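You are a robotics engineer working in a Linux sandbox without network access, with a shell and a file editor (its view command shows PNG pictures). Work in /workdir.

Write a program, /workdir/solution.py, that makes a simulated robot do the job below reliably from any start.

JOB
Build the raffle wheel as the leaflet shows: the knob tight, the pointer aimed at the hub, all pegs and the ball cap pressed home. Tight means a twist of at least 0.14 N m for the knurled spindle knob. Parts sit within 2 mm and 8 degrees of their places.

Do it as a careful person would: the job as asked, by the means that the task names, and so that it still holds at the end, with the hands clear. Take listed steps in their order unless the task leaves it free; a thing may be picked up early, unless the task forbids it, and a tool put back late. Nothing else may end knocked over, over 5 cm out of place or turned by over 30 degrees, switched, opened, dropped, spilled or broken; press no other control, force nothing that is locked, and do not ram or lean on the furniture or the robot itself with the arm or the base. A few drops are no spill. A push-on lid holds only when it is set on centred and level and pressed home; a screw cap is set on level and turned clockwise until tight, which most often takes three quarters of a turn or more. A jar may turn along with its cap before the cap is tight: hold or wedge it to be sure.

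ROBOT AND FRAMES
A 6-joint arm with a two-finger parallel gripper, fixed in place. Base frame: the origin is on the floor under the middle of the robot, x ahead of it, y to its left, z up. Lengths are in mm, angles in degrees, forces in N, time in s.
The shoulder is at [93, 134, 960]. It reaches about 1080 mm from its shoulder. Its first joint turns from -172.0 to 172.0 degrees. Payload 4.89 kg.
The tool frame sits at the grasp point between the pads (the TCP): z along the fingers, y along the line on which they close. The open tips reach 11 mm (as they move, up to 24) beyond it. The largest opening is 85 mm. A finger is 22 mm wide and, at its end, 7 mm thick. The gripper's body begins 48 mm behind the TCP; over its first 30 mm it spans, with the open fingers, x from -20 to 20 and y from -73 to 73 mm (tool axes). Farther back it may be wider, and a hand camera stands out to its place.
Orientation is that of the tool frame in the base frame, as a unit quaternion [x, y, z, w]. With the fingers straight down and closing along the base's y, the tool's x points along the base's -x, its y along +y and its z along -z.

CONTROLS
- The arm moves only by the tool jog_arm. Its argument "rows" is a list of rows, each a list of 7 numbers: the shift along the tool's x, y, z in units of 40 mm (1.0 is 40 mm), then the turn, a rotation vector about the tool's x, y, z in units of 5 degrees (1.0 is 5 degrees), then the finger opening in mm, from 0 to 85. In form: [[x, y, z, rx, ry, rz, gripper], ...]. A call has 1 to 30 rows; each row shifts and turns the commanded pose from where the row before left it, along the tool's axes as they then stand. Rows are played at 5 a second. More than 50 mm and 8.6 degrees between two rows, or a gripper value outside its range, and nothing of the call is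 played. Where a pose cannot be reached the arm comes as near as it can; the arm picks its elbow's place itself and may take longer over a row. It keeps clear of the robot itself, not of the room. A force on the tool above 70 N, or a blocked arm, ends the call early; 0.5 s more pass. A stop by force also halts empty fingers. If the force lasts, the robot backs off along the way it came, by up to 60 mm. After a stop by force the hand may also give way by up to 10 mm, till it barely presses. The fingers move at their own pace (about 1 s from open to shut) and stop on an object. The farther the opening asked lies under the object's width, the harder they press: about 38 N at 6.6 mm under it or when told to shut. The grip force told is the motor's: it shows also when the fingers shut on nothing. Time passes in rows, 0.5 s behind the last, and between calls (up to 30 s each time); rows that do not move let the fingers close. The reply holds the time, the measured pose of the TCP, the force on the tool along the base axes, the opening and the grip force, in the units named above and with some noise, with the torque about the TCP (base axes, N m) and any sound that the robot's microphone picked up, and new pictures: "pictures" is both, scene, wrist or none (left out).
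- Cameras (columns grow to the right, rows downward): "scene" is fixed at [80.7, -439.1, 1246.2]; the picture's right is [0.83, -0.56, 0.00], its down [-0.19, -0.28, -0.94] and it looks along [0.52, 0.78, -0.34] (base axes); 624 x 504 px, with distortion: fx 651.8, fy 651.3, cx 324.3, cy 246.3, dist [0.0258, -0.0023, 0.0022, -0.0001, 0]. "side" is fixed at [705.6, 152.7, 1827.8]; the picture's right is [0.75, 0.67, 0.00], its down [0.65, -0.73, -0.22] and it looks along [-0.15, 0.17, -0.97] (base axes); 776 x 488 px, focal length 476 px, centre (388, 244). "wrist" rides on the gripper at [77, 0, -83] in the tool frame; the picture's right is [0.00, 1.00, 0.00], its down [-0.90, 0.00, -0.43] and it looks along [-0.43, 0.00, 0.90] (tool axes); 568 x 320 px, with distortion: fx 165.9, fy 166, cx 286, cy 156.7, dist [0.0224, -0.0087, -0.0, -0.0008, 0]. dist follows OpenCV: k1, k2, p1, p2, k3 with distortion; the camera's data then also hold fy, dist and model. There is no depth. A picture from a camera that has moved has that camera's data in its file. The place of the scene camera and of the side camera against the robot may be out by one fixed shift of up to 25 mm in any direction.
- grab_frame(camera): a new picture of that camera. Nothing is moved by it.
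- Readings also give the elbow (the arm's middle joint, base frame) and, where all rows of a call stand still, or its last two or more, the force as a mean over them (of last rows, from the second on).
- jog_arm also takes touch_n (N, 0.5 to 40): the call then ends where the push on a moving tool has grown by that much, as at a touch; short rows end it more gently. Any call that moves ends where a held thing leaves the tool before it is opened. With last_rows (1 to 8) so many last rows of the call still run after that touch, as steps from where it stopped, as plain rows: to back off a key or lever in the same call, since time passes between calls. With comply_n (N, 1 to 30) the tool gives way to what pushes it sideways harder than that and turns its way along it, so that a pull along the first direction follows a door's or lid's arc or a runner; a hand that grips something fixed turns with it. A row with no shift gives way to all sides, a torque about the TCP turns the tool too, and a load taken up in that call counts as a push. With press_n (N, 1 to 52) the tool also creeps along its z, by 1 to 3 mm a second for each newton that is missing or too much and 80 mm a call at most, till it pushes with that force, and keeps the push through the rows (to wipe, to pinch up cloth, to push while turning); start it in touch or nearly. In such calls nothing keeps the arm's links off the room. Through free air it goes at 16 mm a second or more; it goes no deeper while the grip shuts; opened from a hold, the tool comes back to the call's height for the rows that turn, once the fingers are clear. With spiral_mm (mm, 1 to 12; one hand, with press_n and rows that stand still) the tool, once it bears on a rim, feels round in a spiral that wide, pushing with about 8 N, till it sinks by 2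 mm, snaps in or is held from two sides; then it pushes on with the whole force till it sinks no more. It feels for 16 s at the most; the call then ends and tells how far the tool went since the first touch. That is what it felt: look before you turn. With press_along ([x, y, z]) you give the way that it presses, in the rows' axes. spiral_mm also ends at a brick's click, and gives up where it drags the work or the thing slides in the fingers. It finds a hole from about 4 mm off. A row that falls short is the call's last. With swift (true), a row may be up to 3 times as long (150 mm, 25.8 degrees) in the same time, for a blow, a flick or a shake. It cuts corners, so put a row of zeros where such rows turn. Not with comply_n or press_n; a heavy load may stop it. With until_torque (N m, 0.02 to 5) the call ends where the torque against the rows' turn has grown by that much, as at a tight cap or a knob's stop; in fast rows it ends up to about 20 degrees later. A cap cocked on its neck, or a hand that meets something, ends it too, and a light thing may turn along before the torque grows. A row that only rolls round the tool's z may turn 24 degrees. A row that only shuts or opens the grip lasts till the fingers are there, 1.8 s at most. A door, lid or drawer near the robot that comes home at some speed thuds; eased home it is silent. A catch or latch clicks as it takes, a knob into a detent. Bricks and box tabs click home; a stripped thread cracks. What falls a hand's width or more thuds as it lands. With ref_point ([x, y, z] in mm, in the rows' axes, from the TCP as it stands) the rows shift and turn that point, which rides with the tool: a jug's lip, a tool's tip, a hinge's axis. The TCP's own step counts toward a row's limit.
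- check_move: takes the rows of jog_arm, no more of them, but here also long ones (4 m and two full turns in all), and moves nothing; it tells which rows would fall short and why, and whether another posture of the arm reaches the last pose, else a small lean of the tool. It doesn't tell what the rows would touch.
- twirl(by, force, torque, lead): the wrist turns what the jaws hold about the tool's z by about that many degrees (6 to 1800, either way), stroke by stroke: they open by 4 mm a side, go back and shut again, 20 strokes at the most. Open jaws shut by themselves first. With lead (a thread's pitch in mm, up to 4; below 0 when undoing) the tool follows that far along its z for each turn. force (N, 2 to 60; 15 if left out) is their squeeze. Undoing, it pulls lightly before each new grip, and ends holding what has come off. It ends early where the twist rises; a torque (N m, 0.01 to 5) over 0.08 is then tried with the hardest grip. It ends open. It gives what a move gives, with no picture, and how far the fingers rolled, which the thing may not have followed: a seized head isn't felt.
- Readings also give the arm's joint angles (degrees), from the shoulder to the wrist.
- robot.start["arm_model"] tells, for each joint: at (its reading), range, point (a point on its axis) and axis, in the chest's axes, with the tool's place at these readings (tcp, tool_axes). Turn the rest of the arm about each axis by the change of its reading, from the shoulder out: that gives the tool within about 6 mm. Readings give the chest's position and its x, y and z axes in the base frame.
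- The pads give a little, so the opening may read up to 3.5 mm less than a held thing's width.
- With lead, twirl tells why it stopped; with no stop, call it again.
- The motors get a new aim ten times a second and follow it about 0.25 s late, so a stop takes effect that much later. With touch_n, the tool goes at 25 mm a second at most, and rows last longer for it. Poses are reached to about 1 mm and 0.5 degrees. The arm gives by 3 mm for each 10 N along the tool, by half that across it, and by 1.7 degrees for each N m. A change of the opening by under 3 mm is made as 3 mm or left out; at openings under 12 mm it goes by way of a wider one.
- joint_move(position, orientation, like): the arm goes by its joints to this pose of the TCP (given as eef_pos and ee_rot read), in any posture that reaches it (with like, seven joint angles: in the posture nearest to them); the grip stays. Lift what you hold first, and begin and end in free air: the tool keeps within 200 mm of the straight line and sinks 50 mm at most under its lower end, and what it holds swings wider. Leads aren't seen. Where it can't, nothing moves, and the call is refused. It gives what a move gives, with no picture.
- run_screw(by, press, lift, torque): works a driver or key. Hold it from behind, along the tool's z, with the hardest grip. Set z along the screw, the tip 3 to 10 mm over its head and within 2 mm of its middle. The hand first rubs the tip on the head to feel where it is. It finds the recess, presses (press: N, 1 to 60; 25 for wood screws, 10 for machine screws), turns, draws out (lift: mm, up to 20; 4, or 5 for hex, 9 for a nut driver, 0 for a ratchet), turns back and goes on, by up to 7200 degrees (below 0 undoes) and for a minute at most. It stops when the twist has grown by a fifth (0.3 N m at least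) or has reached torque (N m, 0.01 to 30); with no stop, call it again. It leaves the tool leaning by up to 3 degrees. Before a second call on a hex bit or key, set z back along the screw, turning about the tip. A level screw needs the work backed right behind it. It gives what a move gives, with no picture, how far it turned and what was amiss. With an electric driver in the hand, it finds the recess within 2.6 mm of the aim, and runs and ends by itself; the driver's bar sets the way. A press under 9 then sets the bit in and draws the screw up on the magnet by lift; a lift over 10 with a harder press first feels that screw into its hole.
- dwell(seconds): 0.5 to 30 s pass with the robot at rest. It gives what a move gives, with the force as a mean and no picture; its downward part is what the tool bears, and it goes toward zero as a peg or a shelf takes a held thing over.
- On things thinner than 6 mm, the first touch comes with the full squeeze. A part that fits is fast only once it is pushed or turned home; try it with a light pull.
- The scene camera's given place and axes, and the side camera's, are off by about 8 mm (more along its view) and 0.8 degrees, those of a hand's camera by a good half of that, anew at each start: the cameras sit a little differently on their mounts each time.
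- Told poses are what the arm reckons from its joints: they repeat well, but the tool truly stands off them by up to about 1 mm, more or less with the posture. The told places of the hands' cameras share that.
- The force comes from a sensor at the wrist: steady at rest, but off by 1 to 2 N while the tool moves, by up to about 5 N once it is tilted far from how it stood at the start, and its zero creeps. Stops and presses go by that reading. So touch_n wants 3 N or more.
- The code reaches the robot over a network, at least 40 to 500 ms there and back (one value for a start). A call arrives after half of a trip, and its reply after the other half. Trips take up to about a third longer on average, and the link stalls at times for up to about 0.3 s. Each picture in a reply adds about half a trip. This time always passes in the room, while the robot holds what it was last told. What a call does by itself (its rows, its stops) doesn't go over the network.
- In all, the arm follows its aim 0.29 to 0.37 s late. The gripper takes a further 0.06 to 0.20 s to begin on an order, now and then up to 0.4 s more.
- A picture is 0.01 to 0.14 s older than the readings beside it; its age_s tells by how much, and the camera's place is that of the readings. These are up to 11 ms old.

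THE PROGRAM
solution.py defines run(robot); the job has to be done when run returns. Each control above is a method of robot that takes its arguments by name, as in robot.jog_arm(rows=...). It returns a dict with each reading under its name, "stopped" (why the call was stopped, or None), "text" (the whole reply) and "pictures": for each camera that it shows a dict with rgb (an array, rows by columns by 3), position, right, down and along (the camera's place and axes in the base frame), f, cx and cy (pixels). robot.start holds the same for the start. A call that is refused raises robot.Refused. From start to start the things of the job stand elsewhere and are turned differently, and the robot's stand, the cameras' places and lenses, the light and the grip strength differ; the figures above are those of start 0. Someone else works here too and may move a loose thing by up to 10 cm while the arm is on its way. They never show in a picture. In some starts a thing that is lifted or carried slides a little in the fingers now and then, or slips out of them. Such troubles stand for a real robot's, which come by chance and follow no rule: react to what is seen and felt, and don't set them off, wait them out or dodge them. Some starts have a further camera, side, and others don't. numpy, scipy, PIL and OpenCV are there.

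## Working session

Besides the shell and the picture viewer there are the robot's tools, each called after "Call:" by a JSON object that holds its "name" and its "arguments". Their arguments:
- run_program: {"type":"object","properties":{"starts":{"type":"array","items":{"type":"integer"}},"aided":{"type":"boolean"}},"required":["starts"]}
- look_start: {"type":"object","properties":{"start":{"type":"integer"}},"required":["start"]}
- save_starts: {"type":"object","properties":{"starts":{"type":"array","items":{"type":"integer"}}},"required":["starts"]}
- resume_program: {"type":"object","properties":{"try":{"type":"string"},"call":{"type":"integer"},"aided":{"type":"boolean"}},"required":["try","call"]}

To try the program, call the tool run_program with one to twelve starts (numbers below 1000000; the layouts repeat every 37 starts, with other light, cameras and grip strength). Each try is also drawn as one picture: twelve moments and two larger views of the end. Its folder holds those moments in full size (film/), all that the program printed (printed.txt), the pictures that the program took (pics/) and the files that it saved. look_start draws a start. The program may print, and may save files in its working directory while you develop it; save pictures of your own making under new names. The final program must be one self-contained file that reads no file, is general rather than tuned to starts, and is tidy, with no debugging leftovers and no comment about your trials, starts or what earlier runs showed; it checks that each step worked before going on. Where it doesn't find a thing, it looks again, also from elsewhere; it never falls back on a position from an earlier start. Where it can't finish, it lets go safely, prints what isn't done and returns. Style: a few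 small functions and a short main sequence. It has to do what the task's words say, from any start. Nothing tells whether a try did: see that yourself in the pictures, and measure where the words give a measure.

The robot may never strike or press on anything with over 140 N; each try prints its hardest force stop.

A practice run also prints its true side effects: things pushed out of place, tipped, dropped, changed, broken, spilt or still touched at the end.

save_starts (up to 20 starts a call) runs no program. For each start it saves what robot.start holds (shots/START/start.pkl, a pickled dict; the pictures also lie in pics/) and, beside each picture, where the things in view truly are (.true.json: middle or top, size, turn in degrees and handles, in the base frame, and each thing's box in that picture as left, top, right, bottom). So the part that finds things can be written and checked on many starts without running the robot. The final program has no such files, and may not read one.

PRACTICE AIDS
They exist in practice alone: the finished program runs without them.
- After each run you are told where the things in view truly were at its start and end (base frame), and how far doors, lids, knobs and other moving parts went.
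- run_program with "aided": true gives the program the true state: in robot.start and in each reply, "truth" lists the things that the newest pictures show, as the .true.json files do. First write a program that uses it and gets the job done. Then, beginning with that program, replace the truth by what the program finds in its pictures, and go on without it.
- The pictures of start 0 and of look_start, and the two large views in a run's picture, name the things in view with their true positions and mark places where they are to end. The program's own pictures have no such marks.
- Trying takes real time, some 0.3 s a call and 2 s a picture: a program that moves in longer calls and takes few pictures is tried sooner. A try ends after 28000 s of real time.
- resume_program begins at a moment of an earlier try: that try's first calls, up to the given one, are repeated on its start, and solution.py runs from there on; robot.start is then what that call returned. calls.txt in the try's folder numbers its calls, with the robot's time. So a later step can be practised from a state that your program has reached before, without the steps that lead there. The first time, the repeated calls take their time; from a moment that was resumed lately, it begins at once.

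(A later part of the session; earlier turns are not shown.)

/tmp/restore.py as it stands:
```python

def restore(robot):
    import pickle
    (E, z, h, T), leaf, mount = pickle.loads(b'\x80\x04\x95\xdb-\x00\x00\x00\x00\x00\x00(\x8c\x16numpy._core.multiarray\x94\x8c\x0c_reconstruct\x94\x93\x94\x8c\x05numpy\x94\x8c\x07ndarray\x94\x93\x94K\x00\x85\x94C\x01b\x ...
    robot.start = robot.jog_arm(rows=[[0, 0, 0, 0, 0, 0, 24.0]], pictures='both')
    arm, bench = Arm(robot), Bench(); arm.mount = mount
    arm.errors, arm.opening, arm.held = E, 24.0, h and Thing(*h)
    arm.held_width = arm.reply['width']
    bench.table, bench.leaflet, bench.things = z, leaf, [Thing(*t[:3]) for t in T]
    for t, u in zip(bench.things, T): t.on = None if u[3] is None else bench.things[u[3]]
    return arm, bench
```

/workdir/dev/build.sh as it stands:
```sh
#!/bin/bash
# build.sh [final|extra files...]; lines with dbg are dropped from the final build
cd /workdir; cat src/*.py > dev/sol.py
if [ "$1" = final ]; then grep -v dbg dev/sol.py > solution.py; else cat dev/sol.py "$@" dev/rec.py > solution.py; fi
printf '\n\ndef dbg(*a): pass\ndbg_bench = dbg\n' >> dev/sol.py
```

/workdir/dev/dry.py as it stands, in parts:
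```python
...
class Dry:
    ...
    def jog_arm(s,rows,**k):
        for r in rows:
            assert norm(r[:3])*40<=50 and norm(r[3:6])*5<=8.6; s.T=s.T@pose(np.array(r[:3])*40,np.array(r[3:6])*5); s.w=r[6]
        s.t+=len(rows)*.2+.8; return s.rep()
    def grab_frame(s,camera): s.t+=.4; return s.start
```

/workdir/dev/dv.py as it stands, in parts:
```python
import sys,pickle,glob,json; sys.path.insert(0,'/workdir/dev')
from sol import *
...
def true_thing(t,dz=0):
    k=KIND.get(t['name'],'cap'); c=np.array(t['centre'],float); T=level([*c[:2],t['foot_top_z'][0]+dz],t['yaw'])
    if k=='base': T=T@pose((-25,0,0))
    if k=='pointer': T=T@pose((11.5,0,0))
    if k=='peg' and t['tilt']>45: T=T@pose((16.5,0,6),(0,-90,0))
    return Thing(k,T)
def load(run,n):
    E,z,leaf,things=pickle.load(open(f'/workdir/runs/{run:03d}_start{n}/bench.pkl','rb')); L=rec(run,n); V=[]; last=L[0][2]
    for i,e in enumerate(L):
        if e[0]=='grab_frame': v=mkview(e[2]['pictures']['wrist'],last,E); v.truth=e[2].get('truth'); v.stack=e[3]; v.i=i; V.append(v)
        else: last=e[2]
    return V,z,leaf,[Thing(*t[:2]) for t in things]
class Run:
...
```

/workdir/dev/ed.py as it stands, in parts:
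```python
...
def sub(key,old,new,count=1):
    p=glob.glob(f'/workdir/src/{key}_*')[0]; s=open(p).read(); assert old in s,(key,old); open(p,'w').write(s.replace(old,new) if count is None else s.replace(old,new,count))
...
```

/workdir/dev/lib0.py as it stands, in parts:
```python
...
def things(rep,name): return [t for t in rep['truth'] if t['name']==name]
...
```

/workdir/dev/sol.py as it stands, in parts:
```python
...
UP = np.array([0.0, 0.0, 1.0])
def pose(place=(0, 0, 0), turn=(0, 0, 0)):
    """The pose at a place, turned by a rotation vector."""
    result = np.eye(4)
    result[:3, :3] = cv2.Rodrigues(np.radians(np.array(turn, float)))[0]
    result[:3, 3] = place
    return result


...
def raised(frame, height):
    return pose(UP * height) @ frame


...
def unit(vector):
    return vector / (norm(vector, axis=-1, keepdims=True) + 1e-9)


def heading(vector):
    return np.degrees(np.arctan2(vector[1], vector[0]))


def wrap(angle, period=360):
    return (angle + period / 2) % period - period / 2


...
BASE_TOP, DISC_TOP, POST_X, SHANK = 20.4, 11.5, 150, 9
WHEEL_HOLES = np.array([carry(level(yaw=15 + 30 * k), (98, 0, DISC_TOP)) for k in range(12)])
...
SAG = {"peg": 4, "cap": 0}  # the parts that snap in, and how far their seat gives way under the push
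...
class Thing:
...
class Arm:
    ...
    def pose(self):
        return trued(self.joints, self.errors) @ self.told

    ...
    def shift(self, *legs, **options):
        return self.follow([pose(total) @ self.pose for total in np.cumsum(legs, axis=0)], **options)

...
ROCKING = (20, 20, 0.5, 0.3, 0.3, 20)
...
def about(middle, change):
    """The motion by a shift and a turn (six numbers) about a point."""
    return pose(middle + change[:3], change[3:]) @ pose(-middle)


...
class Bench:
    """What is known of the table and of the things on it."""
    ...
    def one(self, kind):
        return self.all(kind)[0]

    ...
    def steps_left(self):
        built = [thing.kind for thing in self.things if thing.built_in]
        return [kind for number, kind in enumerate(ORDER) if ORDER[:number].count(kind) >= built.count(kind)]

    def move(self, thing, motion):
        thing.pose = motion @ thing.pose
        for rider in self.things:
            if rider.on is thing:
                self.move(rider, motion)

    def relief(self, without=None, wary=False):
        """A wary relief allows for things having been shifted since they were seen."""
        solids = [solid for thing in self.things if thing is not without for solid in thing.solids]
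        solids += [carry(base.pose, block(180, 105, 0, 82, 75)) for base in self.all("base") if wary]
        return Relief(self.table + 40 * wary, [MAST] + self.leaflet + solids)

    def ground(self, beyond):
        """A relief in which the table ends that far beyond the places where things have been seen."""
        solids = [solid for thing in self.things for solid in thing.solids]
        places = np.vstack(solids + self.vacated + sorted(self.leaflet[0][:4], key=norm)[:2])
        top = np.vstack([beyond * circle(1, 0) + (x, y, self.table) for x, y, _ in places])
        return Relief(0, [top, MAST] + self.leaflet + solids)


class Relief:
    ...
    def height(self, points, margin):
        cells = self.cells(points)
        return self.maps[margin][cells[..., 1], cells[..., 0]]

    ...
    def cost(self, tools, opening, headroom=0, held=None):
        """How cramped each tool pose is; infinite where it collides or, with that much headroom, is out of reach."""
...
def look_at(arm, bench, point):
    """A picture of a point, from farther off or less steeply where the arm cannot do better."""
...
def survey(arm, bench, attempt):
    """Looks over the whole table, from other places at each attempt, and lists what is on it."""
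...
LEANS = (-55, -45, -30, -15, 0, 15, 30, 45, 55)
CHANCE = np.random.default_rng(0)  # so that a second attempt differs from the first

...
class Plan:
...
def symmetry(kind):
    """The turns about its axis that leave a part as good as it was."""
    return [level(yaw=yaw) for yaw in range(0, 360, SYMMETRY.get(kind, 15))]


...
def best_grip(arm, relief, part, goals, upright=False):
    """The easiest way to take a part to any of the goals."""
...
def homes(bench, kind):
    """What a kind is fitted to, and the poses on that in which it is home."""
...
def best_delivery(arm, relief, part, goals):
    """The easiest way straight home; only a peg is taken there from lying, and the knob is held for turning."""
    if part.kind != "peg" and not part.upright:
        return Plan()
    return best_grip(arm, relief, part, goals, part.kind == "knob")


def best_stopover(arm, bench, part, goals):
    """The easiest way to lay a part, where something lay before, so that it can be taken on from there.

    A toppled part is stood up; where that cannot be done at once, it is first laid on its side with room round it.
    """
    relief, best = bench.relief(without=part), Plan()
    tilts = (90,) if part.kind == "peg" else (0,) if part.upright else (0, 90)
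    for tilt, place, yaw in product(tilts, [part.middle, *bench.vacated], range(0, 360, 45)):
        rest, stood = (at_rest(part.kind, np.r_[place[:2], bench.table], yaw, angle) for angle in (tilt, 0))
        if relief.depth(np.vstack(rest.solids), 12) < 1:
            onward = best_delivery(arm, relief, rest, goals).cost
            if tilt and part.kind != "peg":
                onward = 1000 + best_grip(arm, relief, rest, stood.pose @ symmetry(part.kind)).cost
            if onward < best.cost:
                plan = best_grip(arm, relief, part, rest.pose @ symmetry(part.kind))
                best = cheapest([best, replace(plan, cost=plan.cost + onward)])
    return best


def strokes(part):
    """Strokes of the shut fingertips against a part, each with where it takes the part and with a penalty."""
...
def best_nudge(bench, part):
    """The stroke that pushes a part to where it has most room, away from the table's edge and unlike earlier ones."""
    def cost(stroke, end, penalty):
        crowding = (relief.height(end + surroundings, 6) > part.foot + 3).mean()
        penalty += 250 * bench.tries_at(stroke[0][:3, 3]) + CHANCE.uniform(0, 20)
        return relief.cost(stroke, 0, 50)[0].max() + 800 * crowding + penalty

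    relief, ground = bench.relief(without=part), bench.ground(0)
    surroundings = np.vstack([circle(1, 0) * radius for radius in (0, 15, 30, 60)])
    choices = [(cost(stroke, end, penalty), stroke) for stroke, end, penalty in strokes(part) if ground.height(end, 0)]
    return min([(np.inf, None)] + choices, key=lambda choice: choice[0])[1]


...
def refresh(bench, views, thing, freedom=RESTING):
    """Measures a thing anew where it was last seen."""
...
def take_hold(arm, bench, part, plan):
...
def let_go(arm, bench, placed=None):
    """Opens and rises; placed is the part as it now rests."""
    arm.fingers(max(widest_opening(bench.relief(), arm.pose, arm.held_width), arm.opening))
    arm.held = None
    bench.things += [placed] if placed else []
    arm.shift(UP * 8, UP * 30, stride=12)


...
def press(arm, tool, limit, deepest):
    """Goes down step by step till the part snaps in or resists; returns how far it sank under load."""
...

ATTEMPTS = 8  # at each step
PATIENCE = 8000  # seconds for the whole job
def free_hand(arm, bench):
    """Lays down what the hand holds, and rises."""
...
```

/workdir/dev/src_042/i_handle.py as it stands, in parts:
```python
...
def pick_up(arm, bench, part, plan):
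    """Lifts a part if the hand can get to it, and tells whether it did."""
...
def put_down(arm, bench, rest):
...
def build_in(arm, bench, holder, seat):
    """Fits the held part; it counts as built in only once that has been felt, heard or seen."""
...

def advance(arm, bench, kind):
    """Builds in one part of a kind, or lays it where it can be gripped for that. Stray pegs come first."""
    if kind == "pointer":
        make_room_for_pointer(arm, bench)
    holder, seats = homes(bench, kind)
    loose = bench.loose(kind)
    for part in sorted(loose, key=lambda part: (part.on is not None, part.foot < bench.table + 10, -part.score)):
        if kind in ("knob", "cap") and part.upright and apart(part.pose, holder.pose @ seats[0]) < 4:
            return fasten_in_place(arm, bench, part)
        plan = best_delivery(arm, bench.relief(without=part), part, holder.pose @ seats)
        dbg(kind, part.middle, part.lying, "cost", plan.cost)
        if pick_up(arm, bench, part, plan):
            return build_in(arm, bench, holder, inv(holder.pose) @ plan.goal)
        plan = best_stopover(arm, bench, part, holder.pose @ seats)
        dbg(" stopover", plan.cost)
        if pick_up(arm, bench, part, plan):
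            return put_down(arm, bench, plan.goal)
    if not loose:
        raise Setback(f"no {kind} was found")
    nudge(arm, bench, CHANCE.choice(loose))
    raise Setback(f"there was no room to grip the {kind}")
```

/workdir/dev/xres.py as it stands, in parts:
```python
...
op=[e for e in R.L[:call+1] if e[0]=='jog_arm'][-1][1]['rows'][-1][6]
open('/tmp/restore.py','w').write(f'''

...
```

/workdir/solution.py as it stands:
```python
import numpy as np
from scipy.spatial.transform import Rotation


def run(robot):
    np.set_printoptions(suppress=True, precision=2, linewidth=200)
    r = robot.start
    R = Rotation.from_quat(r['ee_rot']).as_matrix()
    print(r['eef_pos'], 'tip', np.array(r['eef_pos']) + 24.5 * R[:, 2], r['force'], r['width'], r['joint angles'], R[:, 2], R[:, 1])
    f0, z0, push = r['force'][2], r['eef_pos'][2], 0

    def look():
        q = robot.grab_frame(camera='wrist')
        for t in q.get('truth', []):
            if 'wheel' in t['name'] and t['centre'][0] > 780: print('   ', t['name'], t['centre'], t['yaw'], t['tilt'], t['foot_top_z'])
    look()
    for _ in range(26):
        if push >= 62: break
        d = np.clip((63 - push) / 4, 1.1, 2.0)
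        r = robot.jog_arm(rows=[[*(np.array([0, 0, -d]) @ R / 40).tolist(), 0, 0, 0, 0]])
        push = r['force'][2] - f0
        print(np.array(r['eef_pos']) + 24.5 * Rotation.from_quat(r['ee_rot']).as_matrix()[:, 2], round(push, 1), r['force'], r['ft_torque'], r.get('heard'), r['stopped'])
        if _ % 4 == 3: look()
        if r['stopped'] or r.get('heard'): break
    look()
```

Call:
{"name": "resume_program", "arguments": {"try": "042_start391", "call": 340, "aided": true}}

```text
start 391: the program ran to its end; ended at 790 s after 32 calls; force stops 0; side effects: rw peg7 is still touched; picture: runs/045_start391/film.png
truly, at the start (base frame, mm): raffle wheel base middle [832.0, 26.0, 790.0], turned -132.0 degrees; brass thrust collar middle [550.0, -16.0, 755.0], turned 137.0 degrees; number wheel middle [1058.0, 264.0, 766.0], turned -19.0 degrees; blue fibre washer middle [688.0, 123.0, 752.0], turned 75.0 degrees; green pillar middle [620.0, -143.0, 765.0], turned -48.0 degrees; brass pointer middle [554.0, -110.0, 755.0], turned -163.0 degrees; knurled spindle knob middle [442.0, -257.0, 760.0], turned 91.0 degrees; wheel peg middle [699.0, -163.0, 772.0], turned -135.0 degrees; wheel peg middle [666.0, -195.0, 772.0], turned -135.0 degrees; wheel peg middle [634.0, -228.0, 772.0], turned -135.0 degrees; wheel peg middle [601.0, -260.0, 772.0], turned -135.0 degrees; wheel peg middle [669.0, -103.0, 756.0], turned -167.0 degrees; wheel peg middle [699.0, -228.0, 772.0], turned -135.0 degrees; wheel peg middle [666.0, -260.0, 772.0], turned -135.0 degrees; wheel peg middle [548.0, -313.0, 756.0], turned -2.0 degrees; wheel peg middle [764.0, -228.0, 772.0], turned -135.0 degrees
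truly, at the end (base frame, mm): raffle wheel base middle [912.0, 3.0, 790.0], turned -133.0 degrees; brass thrust collar middle [929.0, 21.0, 776.0], turned 138.0 degrees; number wheel middle [929.0, 21.0, 797.0], turned -12.0 degrees; blue fibre washer middle [929.0, 21.0, 816.0], turned 31.0 degrees; green pillar middle [620.0, -143.0, 765.0], turned -48.0 degrees; brass pointer middle [554.0, -110.0, 755.0], turned -163.0 degrees; knurled spindle knob middle [929.0, 21.0, 829.0], turned 116.0 degrees; wheel peg middle [699.0, -163.0, 772.0], turned -135.0 degrees; wheel peg middle [666.0, -195.0, 772.0], turned -135.0 degrees; wheel peg middle [634.0, -228.0, 772.0], turned -135.0 degrees; wheel peg middle [601.0, -260.0, 772.0], turned -135.0 degrees; wheel peg middle [933.0, -77.0, 798.0], turned -117.0 degrees; wheel peg middle [699.0, -228.0, 772.0], turned -135.0 degrees; wheel peg middle [666.0, -260.0, 772.0], turned -135.0 degrees; wheel peg middle [848.0, -32.0, 800.0], turned 109.0 degrees; wheel peg middle [764.0, -228.0, 772.0], turned -135.0 degrees
31.0, 802.0] 109.0 8 [785.0, 820.0]
[848.34 -32.43 818.2 ] 14.6 [-1.3, -0.4, 15.2] [-0.12, -0.04, 0.0] None None
[848.67 -32.77 817.5 ] 18.4 [-1.5, -1.2, 19.0] [-0.1, -0.01, 0.01] None None
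[848.67 -32.87 817.3 ] 22.0 [-2.4, -1.2, 22.6] [-0.08, -0.02, 0.02] None None
[848.81 -33.05 817.2 ] 24.2 [-2.5, -1.1, 24.8] [-0.11, 0.03, 0.03] None None
    raffle wheel base [912.0, 3.0, 790.0] -133.0 0 [750.0, 830.0]
    number wheel [929.0, 21.0, 797.0] -12.0 2 [775.0, 819.0]
    wheel peg [935.0, -77.0, 799.0] -117.0 2 [782.0, 816.0]
    wheel peg [848.0, -31.0, 801.0] 109.0 6 [784.0, 819.0]
[848.99 -34.01 817.2 ] 27.3 [-3.0, -3.0, 27.9] [-0.13, 0.05, -0.01] None None
[849.12 -34.36 817.  ] 31.7 [-4.4, -3.1, 32.3] [-0.14, 0.09, 0.05] None None
[849.44 -34.8  816.5 ] 34.5 [-4.6, -3.9, 35.1] [-0.15, 0.08, 0.05] None None
[849.34 -34.9  816.3 ] 37.1 [-5.9, -4.6, 37.7] [-0.14, 0.13, 0.04] None None
    raffle wheel base [912.0, 3.0, 790.0] -133.0 0 [750.0, 830.0]
    number wheel [929.0, 21.0, 797.0] -13.0 2 [775.0, 820.0]
    wheel peg [933.0, -77.0, 799.0] -118.0 3 [782.0, 816.0]
    wheel peg [848.0, -31.0, 801.0] 109.0 5 [784.0, 818.0]
[849.26 -34.93 816.  ] 40.7 [-6.7, -5.0, 41.3] [-0.08, 0.14, 0.05] None None
[849.2  -35.31 815.7 ] 44.2 [-7.4, -5.1, 44.8] [-0.03, 0.15, 0.06] None None
[849.3  -35.61 815.5 ] 48.2 [-8.3, -5.2, 48.8] [-0.02, 0.15, 0.07] None None
[849.33 -35.75 815.4 ] 51.8 [-9.7, -6.6, 52.4] [-0.01, 0.15, 0.0] None None
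    raffle wheel base [912.0, 3.0, 790.0] -133.0 0 [750.0, 830.0]
    number wheel [929.0, 21.0, 797.0] -13.0 3 [774.0, 820.0]
    wheel peg [932.0, -77.0, 799.0] -118.0 3 [782.0, 815.0]
    wheel peg [848.0, -31.0, 800.0] 109.0 7 [783.0, 818.0]
[849.43 -35.85 815.3 ] 53.7 [-9.8, -6.5, 54.3] [-0.04, 0.19, -0.02] None None
[849.53 -35.85 815.4 ] 57.5 [-10.9, -6.9, 58.1] [0.0, 0.17, 0.0] None None
[849.79 -36.27 815.31] 61.1 [-11.8, -7.0, 61.7] [0.01, 0.21, 0.01] None None
[850.09 -36.37 815.01] 62.9 [-12.6, -8.3, 63.5] [-0.04, 0.21, -0.02] None None
    raffle wheel base [912.0, 3.0, 790.0] -133.0 0 [750.0, 830.0]
    number wheel [929.0, 21.0, 797.0] -12.0 3 [774.0, 821.0]
    wheel peg [933.0, -77.0, 798.0] -117.0 3 [782.0, 815.0]
    wheel peg [848.0, -32.0, 800.0] 109.0 7 [783.0, 817.0]
    raffle wheel base [912.0, 3.0, 790.0] -133.0 0 [750.0, 830.0]
    number wheel [929.0, 21.0, 797.0] -12.0 3 [774.0, 821.0]
    wheel peg [933.0, -77.0, 798.0] -117.0 3 [782.0, 815.0]
    wheel peg [848.0, -32.0, 800.0] 109.0 7 [783.0, 817.0]
```

```bash
cd /workdir && cp dev/final_042.py solution.py
```

```text
(no output)
```

```bash
cd /workdir && head -32 runs/045_start391/printed.txt; ls runs/045_start391/pics
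```

```text
[847.6, -32.5, 852.6] tip [847.68 -32.45 828.1 ] [0.0, -0.2, 0.6] 0.0 [-12.2, 47.7, 0.0, 65.1, 113.0, 89.9, -72.4] [ 0.  0. -1.] [-0.87  0.5  -0.  ]
    raffle wheel base [912.0, 3.0, 790.0] -133.0 0 [750.0, 830.0]
    number wheel [929.0, 22.0, 797.0] -12.0 0 [781.0, 813.0]
    wheel peg [935.0, -76.0, 801.0] -117.0 1 [784.0, 817.0]
    wheel peg [848.0, -30.0, 805.0] 109.0 8 [788.0, 823.0]
[847.58 -32.15 825.9 ] -0.1 [-0.2, 0.0, 0.5] [-0.04, -0.03, 0.04] None None
[847.68 -32.15 823.9 ] -0.8 [-0.3, -0.4, -0.2] [0.05, -0.05, 0.02] None None
[847.58 -31.95 821.9 ] -0.6 [-0.3, -0.5, 0.0] [0.03, -0.04, 0.01] None None
[847.38 -32.25 820.1 ] 0.2 [-0.2, -0.4, 0.8] [0.03, -0.02, 0.01] None None
    raffle wheel base [912.0, 3.0, 790.0] -133.0 0 [750.0, 830.0]
    number wheel [929.0, 21.0, 797.0] -12.0 1 [778.0, 817.0]
    wheel peg [935.0, -76.0, 800.0] -117.0 1 [783.0, 817.0]
    wheel peg [847.0, -31.0, 804.0] 109.0 8 [786.0, 821.0]
[847.75 -32.27 819.1 ] 2.0 [-0.3, 0.0, 2.6] [-0.04, -0.06, 0.02] None None
[847.85 -32.37 818.9 ] 5.6 [-1.0, 0.1, 6.2] [-0.09, -0.06, 0.02] None None
[848.25 -32.67 818.7 ] 9.2 [-1.6, -0.3, 9.8] [-0.06, -0.07, 0.02] None None
[848.33 -32.64 818.3 ] 13.1 [-2.3, -1.0, 13.7] [-0.1, -0.03, 0.02] None None
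    raffle wheel base [912.0, 3.0, 790.0] -133.0 0 [750.0, 830.0]
    number wheel [929.0, 21.0, 797.0] -11.0 2 [776.0, 819.0]
    wheel peg [935.0, -77.0, 799.0] -116.0 2 [783.0, 816.0]
    wheel peg [848.0, -31.0, 802.0] 109.0 8 [785.0, 820.0]
[848.34 -32.43 818.2 ] 14.6 [-1.3, -0.4, 15.2] [-0.12, -0.04, 0.0] None None
[848.67 -32.77 817.5 ] 18.4 [-1.5, -1.2, 19.0] [-0.1, -0.01, 0.01] None None
[848.67 -32.87 817.3 ] 22.0 [-2.4, -1.2, 22.6] [-0.08, -0.02, 0.02] None None
[848.81 -33.05 817.2 ] 24.2 [-2.5, -1.1, 24.8] [-0.11, 0.03, 0.03] None None
    raffle wheel base [912.0, 3.0, 790.0] -133.0 0 [750.0, 830.0]
    number wheel [929.0, 21.0, 797.0] -12.0 2 [775.0, 819.0]
    wheel peg [935.0, -77.0, 799.0] -117.0 2 [782.0, 816.0]
    wheel peg [848.0, -31.0, 801.0] 109.0 6 [784.0, 819.0]
[848.99 -34.01 817.2 ] 27.3 [-3.0, -3.0, 27.9] [-0.13, 0.05, -0.01] None None
[849.12 -34.36 817.  ] 31.7 [-4.4, -3.1, 32.3] [-0.14, 0.09, 0.05] None None
[849.44 -34.8  816.5 ] 34.5 [-4.6, -3.9, 35.1] [-0.15, 0.08, 0.05] None None
383_wrist.json
383_wrist.png
388_wrist.json
388_wrist.png
393_wrist.json
393_wrist.png
398_wrist.json
398_wrist.png
403_wrist.json
403_wrist.png
409_wrist.json
409_wrist.png
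414_wrist.json
414_wrist.png
415_wrist.json
415_wrist.png
```

```bash
cd /workdir && cat > dev/snapf.py <<'E'
import sys,glob
for run in sys.argv[1:]:
  for d in sorted(glob.glob(f'/workdir/runs/{int(run):03d}_start*')):
    try: lines=open(d+'/dbg.txt').read().splitlines()
    except Exception: continue
    kind=None; out=[]; top=0; mode=None
    for l in lines:
        w=l.replace('[',' ').replace(']',' ').split()
        if len(w)<3: continue
        if 'cost' in w: kind=w[2]; lying='True' in w
        if kind!='peg': continue
        if w[2]=='press':
            if w[3]!='8': mode=w[3]
            top=max(top,float(w[5]))
            if 'snap' in l: out.append(f"{'P' if mode=='48' else 'L' if lying else ''}{top:.0f}"); top=0; mode=None
        elif mode: out.append(f"({'P' if mode=='48' else 'L' if lying else ''}{top:.0f})"); top=0; mode=None
        else: top=0
    if any('P' in o for o in out): print(d[-12:],' '.join(out))
E
python dev/snapf.py 24 30 31 33 38 41 43
```

```text
024_start203 L11 L8 (L10) P8 (L10) P10 L8 (L9) P9 9 8 9 11 9 8
024_start208 L10 L8 9 8 8 9 8 8 8 10 (17) P18 9
024_start225 (L10) P6 (L9) L9 8 9 8 9 8 8 9 8 8
024_start229 L9 (L9) P10 L7 (L9) P13 10 8 10 9 9 8 10 (L10) P9
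024_start230 L10 (L12) P11 7 8 8 8 8 9 8 9 10 (L9) P10
024_start233 L9 L8 L10 L9 9 8 (14) P8 9 10 9 9 8
024_start234 L8 L8 L9 L6 (L9) (P51) L7 (L9) P10 9 8 9 9 9 (16) (P50)
024_start252 (L8) P9 L8 L9 8 9 9 9 8 9 7 9 L7
030_start119 L10 L10 9 8 8 9 8 8 7 9 (L10) P9
030_start140 (L4) P8 L9 L6 (L9) P10 L7 9 9 8 8 9 10 L8
030_start256 L9 L10 (L8) P11 L9 9 8 9 10 9 8 8 11
030_start257 (L9) P11 (L10) P6 L6 L8 (L9) P10 8 8 9 9 8 10 9
030_start258 L9 (L11) (P1) L9 10 8 8 9 9 10 8 10 8 L9
031_start263 L8 L9 L7 L10 L7 (L9) P9 10 9 (12) P21 9 8 7
031_start288 L9 (L9) P9 L9 (L10) P8 L9 8 10 10 9 9 8 (L9) P10
031_start289 L9 L10 L6 9 8 9 10 9 9 9 9 (L11) P10
031_start290 (L6) P7 L8 L8 10 8 8 8 9 8 8 8 L8
031_start295 L8 (L10) P9 L9 9 9 8 10 9 10 8 8 8
033_start301 L9 L9 L9 (12) P10 7 8 9 9 10 8 8 11
033_start304 L11 L8 9 9 8 9 10 10 10 8 8 (L8) P10
033_start306 L8 (L8) P8 (L9) P9 (L10) P10 (L9) P4 8 8 8 9 9 9 8
033_start315 (L9) P42 L8 L6 L9 L7 (L9) P11 9 9 8 9 8 8
033_start316 (L10) P38 (L11) P10 L8 9 9 9 8 8 8 9 8 9
033_start318 L10 (L8) P2 L6 L6 9 10 9 9 9 8 10 10
038_start361 (L5) P7 (L9) P16 L9 L8 (L7) L9 (L9) P10 8 8 9 9 8
038_start363 L6 L8 L6 9 9 8 8 8 9 9 9 (L9) P9
038_start365 (L9) P9 L9 L8 L9 8 10 9 10 7 (9) P11 9 9
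038_start368 L9 L8 (L9) P9 (L8) P10 (L8) P9 8 8 8 8 9 8 8
041_start370 (L9) P9 L8 (L5) P8 L9 L8 8 8 10 9 9 9 7
041_start372 L8 L8 L9 (L10) P10 L8 8 9 9 8 10 9 8
041_start375 (L8) P8 L8 L7 9 7 8 (L8) P9 (10) P16 10 9 10 7
041_start376 (L9) P10 L8 L8 L9 6 9 9 9 8 8 9 8
041_start378 L8 (L9) P11 9 8 8 8 8 8 10 8 7 L8
041_start400 L8 (L10) P25 L9 9 9 8 9 9 L9 10 8 9
043_start383 L8 L8 (L9) P8 9 9 9 L8 9 9 8 10 L9
043_start391 (L20) P10 L8 8 7 8 8 8 9 8 9 9 9
043_start502 L8 (L10) P20 8 8 9 9 10 11
```

```bash
cd /workdir && cat dev/ed.py && cat > dev/xres391.py <<'E'
"xres391.py experiment.py opening: restore() for 042_start391 (no record), from the state of 043_start391 with the base shifted"
import sys,os; sys.path.insert(0,'/workdir/dev')
from dv import *
R=Run(43,391); b=R.bench(200); E,z,h,T=R.S[200]
b.things=[t for t in b.things if t.kind!='peg' or t.on is not None]
base,wheel=b.one('base'),b.one('wheel')
b.move(base,about(base.middle,np.r_[81,-23,0,0,0,-1]))
b.move(wheel,about(wheel.middle,np.r_[0,0,0,0,0,wrap(-12-heading(wheel.pose[:,0]),30)]))
print(wheel.middle,heading(wheel.pose[:,0]))
seat=min((pose(h-SHANK*UP) for h in WHEEL_HOLES),key=lambda s:norm((wheel.pose@s)[:2,3]-(935,-76)))
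b.things.append(Thing('peg',wheel.pose@seat,1,wheel))
T=[(t.kind,t.pose,t.score,b.things.index(t.on) if t.on in b.things else None) for t in b.things]
leaf=pickle.load(open('/workdir/runs/043_start391/bench.pkl','rb'))[2]; op=sys.argv[2]
open('/tmp/restore.py','w').write(f'''

def restore(robot):
    import pickle
    (E, z, T), leaf, mount = pickle.loads({pickle.dumps(((E,z,T),leaf,R.mount))!r})
    robot.start = robot.jog_arm(rows=[[0, 0, 0, 0, 0, 0, {op}]], pictures='both')
    arm, bench = Arm(robot), Bench(); arm.mount = mount
    arm.errors, arm.opening = E, {op}
    bench.table, bench.leaflet, bench.things = z, leaf, [Thing(*t[:3]) for t in T]
    for t, u in zip(bench.things, T): t.on = None if u[3] is None else bench.things[u[3]]
    wheel = bench.one('wheel')
    arm.shift(UP * 60)
    refresh(bench, [look_at(arm, bench, wheel.middle)], wheel, ROCKING)
    seat = min((pose(h - SHANK * UP) for h in WHEEL_HOLES), key=lambda s: norm((wheel.pose @ s)[:2, 3] - (847, -31)))
    bench.things.append(Thing('peg', wheel.pose @ seat))
    return arm, bench

''')
os.system(f'/workdir/dev/build.sh /tmp/restore.py {sys.argv[1]}')
E
cat > dev/x46.py <<'E'
def tell(arm, peg, label):
    T = arm.robot.grab_frame(camera='wrist').get('truth', [])
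    p = min((t for t in T if 'peg' in t['name']), key=lambda t: norm(np.array(t['centre']) - peg.middle), default=None)
    w = [t for t in T if t['name'] == 'number wheel']
    if p and w:
        w = w[0]; d = np.subtract(p['centre'], w['centre'])[:2]
        print(label, 'peg', p['foot_top_z'], 'tilt', p['tilt'], 'radial %.1f' % (norm(d) - 98), 'tangential %.1f' % (np.radians(wrap(heading(d) - w['yaw'] - 15, 30)) * 98), 'wheel tilt', w['tilt'], arm.reply['force'], arm.heard)


def run(robot):
    arm, bench = restore(robot)
    peg = bench.things[-1]; hub = bench.one('wheel').middle
    tell(arm, peg, 'start')
    for k in range(2):
        home = peg.pose
        peg.pose = raised(peg.pose, SHANK / 2)
        plan = best_grip(arm, bench.relief(without=peg), peg, peg.pose[None])
        take_hold(arm, bench, peg, plan)
        out = unit((peg.middle - hub) * (1, 1, 0))
        print('closing vs radial', round(float(arm.pose[:3, 1] @ out), 2), 'lean', arm.pose[2, 0].round(2), 'seen radial', round(float(norm((peg.middle - hub)[:2]) - 98), 2))
        peg.pose = raised(peg.pose, -SHANK / 2)
        tell(arm, peg, 'gripped')
        if k:
            arm.shift(-out * (norm((peg.middle - hub)[:2]) - 98) * 1.3, stride=2)
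            tell(arm, peg, 'shifted')
        arm.heard = ''
        press(arm, peg.pose @ plan.grip, 22, -SAG['peg'] - 1)
        tell(arm, peg, 'pushed')
        let_go(arm, bench)
        tell(arm, peg, 'let go')
        if 'snap' in arm.heard: break
E
python dev/xres391.py dev/x46.py 0
```

```text
import glob
def sub(key,old,new,count=1):
    p=glob.glob(f'/workdir/src/{key}_*')[0]; s=open(p).read(); assert old in s,(key,old); open(p,'w').write(s.replace(old,new) if count is None else s.replace(old,new,count))
def between(key,a,b,new):
    p=glob.glob(f'/workdir/src/{key}_*')[0]; s=open(p).read(); i=s.index(a); j=s.index(b,i+1) if b else len(s); open(p,'w').write(s[:i]+new+s[j:])
[929.4   19.91 796.27] 108.00000000000001
```

Call:
{"name": "resume_program", "arguments": {"try": "042_start391", "call": 340, "aided": true}}

```text
start 391: the program ran to its end; ended at 822 s after 51 calls; force stops 0; side effects: none; picture: runs/046_start391/film.png
truly, at the start (base frame, mm): raffle wheel base middle [832.0, 26.0, 790.0], turned -132.0 degrees; brass thrust collar middle [550.0, -16.0, 755.0], turned 137.0 degrees; number wheel middle [1058.0, 264.0, 766.0], turned -19.0 degrees; blue fibre washer middle [688.0, 123.0, 752.0], turned 75.0 degrees; green pillar middle [620.0, -143.0, 765.0], turned -48.0 degrees; brass pointer middle [554.0, -110.0, 755.0], turned -163.0 degrees; knurled spindle knob middle [442.0, -257.0, 760.0], turned 91.0 degrees; wheel peg middle [699.0, -163.0, 772.0], turned -135.0 degrees; wheel peg middle [666.0, -195.0, 772.0], turned -135.0 degrees; wheel peg middle [634.0, -228.0, 772.0], turned -135.0 degrees; wheel peg middle [601.0, -260.0, 772.0], turned -135.0 degrees; wheel peg middle [669.0, -103.0,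 756.0], turned -167.0 degrees; wheel peg middle [699.0, -228.0, 772.0], turned -135.0 degrees; wheel peg middle [666.0, -260.0, 772.0], turned -135.0 degrees; wheel peg middle [548.0, -313.0, 756.0], turned -2.0 degrees; wheel peg middle [764.0, -228.0, 772.0], turned -135.0 degrees
truly, at the end (base frame, mm): raffle wheel base middle [912.0, 3.0, 790.0], turned -133.0 degrees; number wheel middle [929.0, 21.0, 797.0], turned -11.0 degrees; blue fibre washer middle [929.0, 21.0, 815.0], turned 32.0 degrees; green pillar middle [620.0, -143.0, 765.0], turned -48.0 degrees; brass pointer middle [554.0, -110.0, 755.0], turned -163.0 degrees; knurled spindle knob middle [929.0, 21.0, 829.0], turned 116.0 degrees; wheel peg middle [699.0, -163.0, 772.0], turned -135.0 degrees; wheel peg middle [666.0, -195.0, 772.0], turned -135.0 degrees; wheel peg middle [634.0, -228.0, 772.0], turned -135.0 degrees; wheel peg middle [601.0, -260.0, 772.0], turned -135.0 degrees; wheel peg middle [936.0, -76.0, 801.0], turned -116.0 degrees; wheel peg middle [699.0, -228.0, 772.0], turned -135.0 degrees; wheel peg middle [666.0, -260.0, 772.0], turned -135.0 degrees; wheel peg middle [848.0, -31.0, 805.0], turned 107.0 degrees; wheel peg middle [764.0, -228.0, 772.0], turned -135.0 degrees; wheel peg middle [731.0, -260.0, 772.0], turned -135.0 degrees
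start peg [788.0, 823.0] tilt 8 radial -1.7 tangential -0.5 wheel tilt 0 [-0.3, -0.7, 0.9] 
closing vs radial 1.0 lean 0.5 seen radial -1.31
gripped peg [788.0, 823.0] tilt 7 radial -0.4 tangential -1.9 wheel tilt 0 [-2.5, -1.9, 1.4] 
pushed peg [784.0, 818.0] tilt 8 radial -0.7 tangential -2.2 wheel tilt 2 [-6.9, -4.3, 24.4] 
let go peg [788.0, 822.0] tilt 7 radial -0.7 tangential -2.2 wheel tilt 0 [0.3, -0.1, -0.1] 
closing vs radial 0.73 lean 0.51 seen radial -1.37
gripped peg [788.0, 823.0] tilt 6 radial -1.2 tangential -1.4 wheel tilt 0 [0.5, 0.8, 2.4] 
shifted peg [788.0, 823.0] tilt 6 radial -0.4 tangential -1.9 wheel tilt 0 [3.1, 3.0, 2.6] 
pushed peg [784.0, 818.0] tilt 6 radial -1.2 tangential -1.4 wheel tilt 2 [0.0, 0.5, 24.8] 
let go peg [788.0, 823.0] tilt 9 radial -1.7 tangential -2.2 wheel tilt 0 [0.0, 1.1, 1.1] 
cpu 2
```

```bash
cd /workdir && cp dev/final_042.py solution.py && cat runs/046_start391/printed.txt runs/046_start391/dbg.txt | cut -c1-200
```

```text
start peg [788.0, 823.0] tilt 8 radial -1.7 tangential -0.5 wheel tilt 0 [-0.3, -0.7, 0.9] 
closing vs radial 1.0 lean 0.5 seen radial -1.31
gripped peg [788.0, 823.0] tilt 7 radial -0.4 tangential -1.9 wheel tilt 0 [-2.5, -1.9, 1.4] 
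pushed peg [784.0, 818.0] tilt 8 radial -0.7 tangential -2.2 wheel tilt 2 [-6.9, -4.3, 24.4] 
let go peg [788.0, 822.0] tilt 7 radial -0.7 tangential -2.2 wheel tilt 0 [0.3, -0.1, -0.1] 
closing vs radial 0.73 lean 0.51 seen radial -1.37
gripped peg [788.0, 823.0] tilt 6 radial -1.2 tangential -1.4 wheel tilt 0 [0.5, 0.8, 2.4] 
shifted peg [788.0, 823.0] tilt 6 radial -0.4 tangential -1.9 wheel tilt 0 [3.1, 3.0, 2.6] 
pushed peg [784.0, 818.0] tilt 6 radial -1.2 tangential -1.4 wheel tilt 2 [0.0, 0.5, 24.8] 
let go peg [788.0, 823.0] tilt 9 radial -1.7 tangential -2.2 wheel tilt 0 [0.0, 1.1, 1.1] 
cpu 2
[4 767]   refresh wheel 0.97 [-0.08  0.47 -0.37] [-0.09 -0.16  0.61]
[7 770]   refresh peg 0.72 [-1.34  4.19  0.  ] [-0.  0. -0.]
[9 773]   refresh peg 0.69 [ 0.44 -0.35  0.  ] [ 0.  0. -0.]
[12 778]   grip 11.6 [-2.5, -1.9, 1.4] [-0.95 -0.86  0.11]
[14 780]    press 22 2.11 1.5 
[15 781]    press 22 1.91 5.5 
[16 782]    press 22 1.81 9.2 
[17 783]    press 22 1.31 12.4 
[18 784]    press 22 0.72 15.7 
[19 785]    press 22 0.22 18.8 
[20 786]    press 22 0.12 19.6 
[21 787]    press 22 -0.18 21.2 
[22 788]    press 22 -0.28 23.0 
[28 796]   refresh peg 0.85 [ 0.78 -0.66 -0.  ] [-0. -0. -0.]
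[30 799]   refresh peg 0.74 [ 0.   -0.49 -0.01] [-0. -0.  0.]
[33 804]   grip 11.9 [0.5, 0.8, 2.4] [ 0.03 -0.19  0.9 ]
[37 807]    press 22 4.9 2.5 
[38 808]    press 22 2.9 3.4 
[39 809]    press 22 2.7 6.9 
[40 810]    press 22 2.1 12.0 
[41 812]    press 22 1.21 16.0 
[42 812]    press 22 -0.3 16.5 
[43 814]    press 22 -1.2 17.8 
[44 815]    press 22 -1.69 18.7 
[45 816]    press 22 -2.49 20.2 
[46 817]    press 22 -2.99 21.0 
[47 818]    press 22 -3.89 22.2 
```

```bash
cd /workdir && python - <<'E'
import sys; sys.path.insert(0,'dev')
from ed import *
sub('i','''        plan = best_delivery(arm, bench.relief(without=part), part, holder.pose @ seats)
        dbg(kind, part.middle, part.lying, "cost", plan.cost)
        if pick_up(arm, bench, part, plan):
            return build_in(arm, bench, holder, inv(holder.pose) @ plan.goal)
        plan = best_stopover(arm, bench, part, holder.pose @ seats)
        dbg(" stopover", plan.cost)
        if pick_up(arm, bench, part, plan):
            return put_down(arm, bench, plan.goal)
''','''        jammed = kind == "peg" and part.upright and part.on is None  # it would sit aslant in the fingers
        if jammed and lay_ready(arm, bench, part) or deliver(arm, bench, part) or lay_ready(arm, bench, part):
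            return
''')
sub('i','''def advance(arm, bench, kind):
''','''def deliver(arm, bench, part):
    """Takes a part straight home if there is a grip for that, and tells whether it did."""
    holder, seats = homes(bench, part.kind)
    plan = best_delivery(arm, bench.relief(without=part), part, holder.pose @ seats)
    dbg(part.kind, part.middle, part.lying, "cost", plan.cost)
    if taken := pick_up(arm, bench, part, plan):
        build_in(arm, bench, holder, inv(holder.pose) @ plan.goal)
    return taken


def lay_ready(arm, bench, part):
    """Lays a part where it can be gripped better if there is a grip for that, and tells whether it did."""
    holder, seats = homes(bench, part.kind)
    plan = best_stopover(arm, bench, part, holder.pose @ seats)
    dbg(" stopover", plan.cost)
    if taken := pick_up(arm, bench, part, plan):
        put_down(arm, bench, plan.goal)
    return taken


def advance(arm, bench, kind):
''')
sub('i','''    """Builds in one part of a kind, or lays it where it can be gripped for that. Stray pegs come first."""''','''    """Builds in one part of a kind, or makes it ready for that. Stray pegs come first."""''')
sub('h','''    choices = [(cost(stroke, end, penalty), stroke) for stroke, end, penalty in strokes(part) if ground.height(end, 0)]
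''','''    choices = [(cost(stroke, end, penalty), stroke) for stroke, end, penalty in strokes(part)
               if ground.height(end, 0) and norm((end - SHOULDER)[:2]) < EASY_REACH]
''')
sub('h','''CHANCE = ''','''EASY_REACH = 1030  # no part is pushed farther than this from the shoulder
CHANCE = ''')
sub('j','ATTEMPTS = 8','ATTEMPTS = 12')
E
grep -n -A16 "^def advance" src/i_handle.py
cat > dev/x47.py <<'E'
def run(robot):
    arm, bench = restore(robot)
    bench.vacated = [np.array(p, float) for p in ((550, -16, 755), (1058, 264, 766), (688, 123, 752), (442, -257, 760), (669, -103, 756), (548, -313, 756))]
    setbacks, surveyed = [None], False
    while (steps := bench.steps_left()) and setbacks.count(steps) < 4 and arm.reply["time_s"] < 2300:
        try:
            if not surveyed:
                survey(arm, bench, len(setbacks))
                surveyed = True
            else:
                advance(arm, bench, steps[0])
        except (Setback, robot.Refused) as setback:
            print(f"Setback: {setback}")
            dbg("SETBACK", setback)
            setbacks, surveyed = setbacks + [steps], False
            free_hand(arm, bench)
    arm.shift(UP * 60)
    print(bench.steps_left())
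E
python dev/xres391.py dev/x47.py 0
```

```text
371:def advance(arm, bench, kind):
372-    """Builds in one part of a kind, or makes it ready for that. Stray pegs come first."""
373-    if kind == "pointer":
374-        make_room_for_pointer(arm, bench)
375-    holder, seats = homes(bench, kind)
376-    loose = bench.loose(kind)
377-    for part in sorted(loose, key=lambda part: (part.on is not None, part.foot < bench.table + 10, -part.score)):
378-        if kind in ("knob", "cap") and part.upright and apart(part.pose, holder.pose @ seats[0]) < 4:
379-            return fasten_in_place(arm, bench, part)
380-        jammed = kind == "peg" and part.upright and part.on is None  # it would sit aslant in the fingers
381-        if jammed and lay_ready(arm, bench, part) or deliver(arm, bench, part) or lay_ready(arm, bench, part):
382-            return
383-    if not loose:
384-        raise Setback(f"no {kind} was found")
385-    nudge(arm, bench, CHANCE.choice(loose))
386-    raise Setback(f"there was no room to grip the {kind}")
387-
[929.4   19.91 796.27] 108.00000000000001
```

Call:
{"name": "resume_program", "arguments": {"try": "042_start391", "call": 340, "aided": true}}

```text
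start 391: the program ran to its end; ended at 1625 s after 617 calls; force stops 0; side effects: none; picture: runs/047_start391/film.png
truly, at the start (base frame, mm): raffle wheel base middle [832.0, 26.0, 790.0], turned -132.0 degrees; brass thrust collar middle [550.0, -16.0, 755.0], turned 137.0 degrees; number wheel middle [1058.0, 264.0, 766.0], turned -19.0 degrees; blue fibre washer middle [688.0, 123.0, 752.0], turned 75.0 degrees; green pillar middle [620.0, -143.0, 765.0], turned -48.0 degrees; brass pointer middle [554.0, -110.0, 755.0], turned -163.0 degrees; knurled spindle knob middle [442.0, -257.0, 760.0], turned 91.0 degrees; wheel peg middle [699.0, -163.0, 772.0], turned -135.0 degrees; wheel peg middle [666.0, -195.0, 772.0], turned -135.0 degrees; wheel peg middle [634.0, -228.0, 772.0], turned -135.0 degrees; wheel peg middle [601.0, -260.0, 772.0], turned -135.0 degrees; wheel peg middle [669.0, -103.0, 756.0], turned -167.0 degrees; wheel peg middle [699.0, -228.0, 772.0], turned -135.0 degrees; wheel peg middle [666.0, -260.0, 772.0], turned -135.0 degrees; wheel peg middle [548.0, -313.0, 756.0], turned -2.0 degrees; wheel peg middle [764.0, -228.0, 772.0], turned -135.0 degrees
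truly, at the end (base frame, mm): raffle wheel base middle [912.0, 3.0, 790.0], turned -133.0 degrees; number wheel middle [929.0, 21.0, 797.0], turned -11.0 degrees; blue fibre washer middle [929.0, 21.0, 815.0], turned 32.0 degrees; green pillar middle [828.0, -89.0, 786.0], turned -42.0 degrees; brass pointer middle [835.0, -81.0, 806.0], turned -132.0 degrees; knurled spindle knob middle [929.0, 21.0, 829.0], turned 116.0 degrees; wheel peg middle [885.0, -66.0, 801.0], turned -146.0 degrees; wheel peg middle [1026.0, 28.0, 801.0], turned -161.0 degrees; wheel peg middle [831.0, 15.0, 801.0], turned -131.0 degrees; wheel peg middle [972.0, 109.0, 801.0], turned -147.0 degrees; wheel peg middle [935.0, -76.0, 801.0], turned -116.0 degrees; wheel peg middle [983.0, -60.0, 801.0], turned -145.0 degrees; wheel peg middle [874.0, 103.0, 801.0], turned -93.0 degrees; wheel peg middle [847.0, -33.0, 801.0], turned 108.0 degrees; wheel peg middle [1010.0, 76.0, 801.0], turned -116.0 degrees; wheel peg middle [922.0, 119.0, 801.0], turned -131.0 degrees
[]
cpu 57
```

```bash
cd /workdir && cp dev/final_042.py solution.py && cat runs/047_start391/printed.txt; grep -E "cost|stopover|try |SETBACK|standing wheel|SLID" runs/047_start391/dbg.txt | cut -c1-150
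```

```text
[]
cpu 57
[42 822] standing wheel [0.08 0.12 0.13 0.14 0.14 0.15 0.16 0.16 0.18 0.21 0.37 0.78]
[42 822] standing wheel [0.12 0.13 0.14 0.16 0.19 0.2  0.23 0.24 0.24 0.25 0.61 0.65]
[42 822] standing wheel [0.09 0.18 0.19 0.19 0.19 0.2  0.2  0.2  0.21 0.22 0.48 0.5 ]
[54 853]  stopover inf
[54 853] peg [847.73 -31.95 803.55] False cost 21.0
[77 899]    try 0.1 0.48 False [ 0.81 -0.34  4.83] [-0.6, -0.7, 7.4]
[100 925]    try -0.73 -0.78 True [ 1.07 -1.21 -4.7 ] [-6.5, -3.5, 22.0]
[102 929] peg [ 632.54 -229.2   771.28] False cost 20.07
[124 960]    try -1.12 -0.17 False [0.76 0.06 6.15] [0.0, -0.7, 7.8]
[144 982]    try -0.11 -0.45 True [-0.24 -0.17 -2.94] [-0.5, -1.6, 7.9]
[146 986] peg [ 665.94 -260.72  771.28] False cost 19.05
[175 1025]    try -0.3 -0.08 True [ 0.32 -0.51 -4.11] [-1.9, 0.1, 11.3]
[177 1029] peg [ 698.57 -164.68  771.28] False cost 20.58
[205 1066]    try -0.57 -0.33 True [ 0.65 -0.21 -3.08] [-1.1, -0.6, 14.2]
[207 1070] peg [ 731.4  -260.8   771.28] False cost 19.83
[235 1108]    try -0.49 -0.53 True [-0.28 -1.14 -3.01] [-0.2, -2.4, 8.5]
[237 1112] peg [ 665.49 -325.78  771.28] False cost 20.41
[260 1145]    try -0.25 -0.39 False [0.66 0.24 4.67] [-1.1, 0.4, 8.5]
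[276 1163]    try -1.5 -0.8 False [0.26 0.36 5.33] [-1.1, 0.2, 8.4]
[292 1181]    try 0.15 0.04 False [0.86 0.32 4.67] [-1.2, 0.2, 8.2]
[313 1204]    try 0.64 -1.01 True [ 0.65 -0.81 -3.58] [0.9, -1.1, 7.1]
[315 1208] peg [ 599.93 -261.3   771.28] False cost 23.19
[338 1242]    try 0.28 -0.78 False [ 0.2  -0.93  4.11] [-0.3, -3.0, 7.6]
[354 1261]    try -0.87 -1.11 False [ 0.32 -0.04  4.88] [-0.3, -1.6, 7.8]
[376 1286]    try 1.31 -0.98 True [ 1.12 -0.41 -4.1 ] [0.1, -0.8, 13.9]
[378 1290] peg [ 697.91 -292.9   771.28] False cost 24.97
[407 1329]    try 1.44 -0.23 True [-0.26 -1.36 -3.38] [-1.8, -1.2, 8.0]
[409 1334] peg [ 764.04 -228.42  771.28] False cost 25.77
[432 1366]    try 1.51 -0.5 False [-0.35 -0.73  5.89] [-1.1, -1.5, 7.3]
[455 1391]    try 0.72 -1.13 True [-0.   -0.28 -3.13] [1.7, -0.5, 8.4]
[457 1395] peg [ 699.02 -228.82  771.28] False cost 24.79
[486 1434]    try 0.77 -0.53 True [ 0.08 -0.45 -3.19] [1.2, -1.4, 9.4]
[488 1438] peg [ 665.9  -197.09  771.28] False cost 27.97
[515 1474]    try 0.53 -0.05 True [ 0.96 -0.65 -3.08] [-0.6, -0.8, 8.9]
[517 1478] pillar [ 619.74 -143.14  763.78] False cost 53.95
[536 1508]    try 0.04 0.2 False [-0.13  0.21 37.59] [-0.1, -0.1, 0.1]
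[548 1525]    try -0.7 -0.48 False [-0.21 -0.74 37.5 ] [-0.4, -1.2, -0.7]
[560 1544]    try 0.54 -0.54 True [0.33 0.01 0.02] [-0.3, 0.6, 2.3]
[565 1550] pointer [ 564.74 -107.59  753.78] False cost 38.33
[583 1578]    try -0.1 0.66 True [-0.08 -0.27  0.13] [-0.3, -0.3, 2.6]
[586 1582] cap [ 507.87 -169.13  760.27] False cost 50.29
[614 1619]    try 0.55 -0.96 True [ 0.23 -1.38  0.49] [-3.4, -3.4, 22.7]
```

```bash
cd /workdir && python - <<'E'
import sys; sys.path.insert(0,'dev')
from ed import *
sub('h','''def best_stopover(arm''','''def best_grip_to_lay(arm, relief, part, rest):
    """The easiest way to take a part to a resting pose. To be laid flat, a standing peg is held as a lying one is."""
    if part.kind != "peg" or part.lying:
        return best_grip(arm, relief, part, rest.pose @ symmetry(part.kind))
    back = best_grip(arm, relief, rest, part.pose @ symmetry(part.kind))
    if back.cost == np.inf:
        return back
    roll = inv(part.pose) @ back.goal
    return replace(back, grip=roll @ back.grip, goal=rest.pose @ inv(roll))


def best_stopover(arm''')
sub('h','''                plan = best_grip(arm, relief, part, rest.pose @ symmetry(part.kind))
                best =''','''                plan = best_grip_to_lay(arm, relief, part, rest)
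                best =''')
E
sed -i 's/< 2300/< 1150/; s/while (steps := bench.steps_left()) and/while (steps := bench.steps_left()).count("peg") > 9 and/' dev/x47.py && python dev/xres391.py dev/x47.py 0
```

```text
[929.4   19.91 796.27] 108.00000000000001
```

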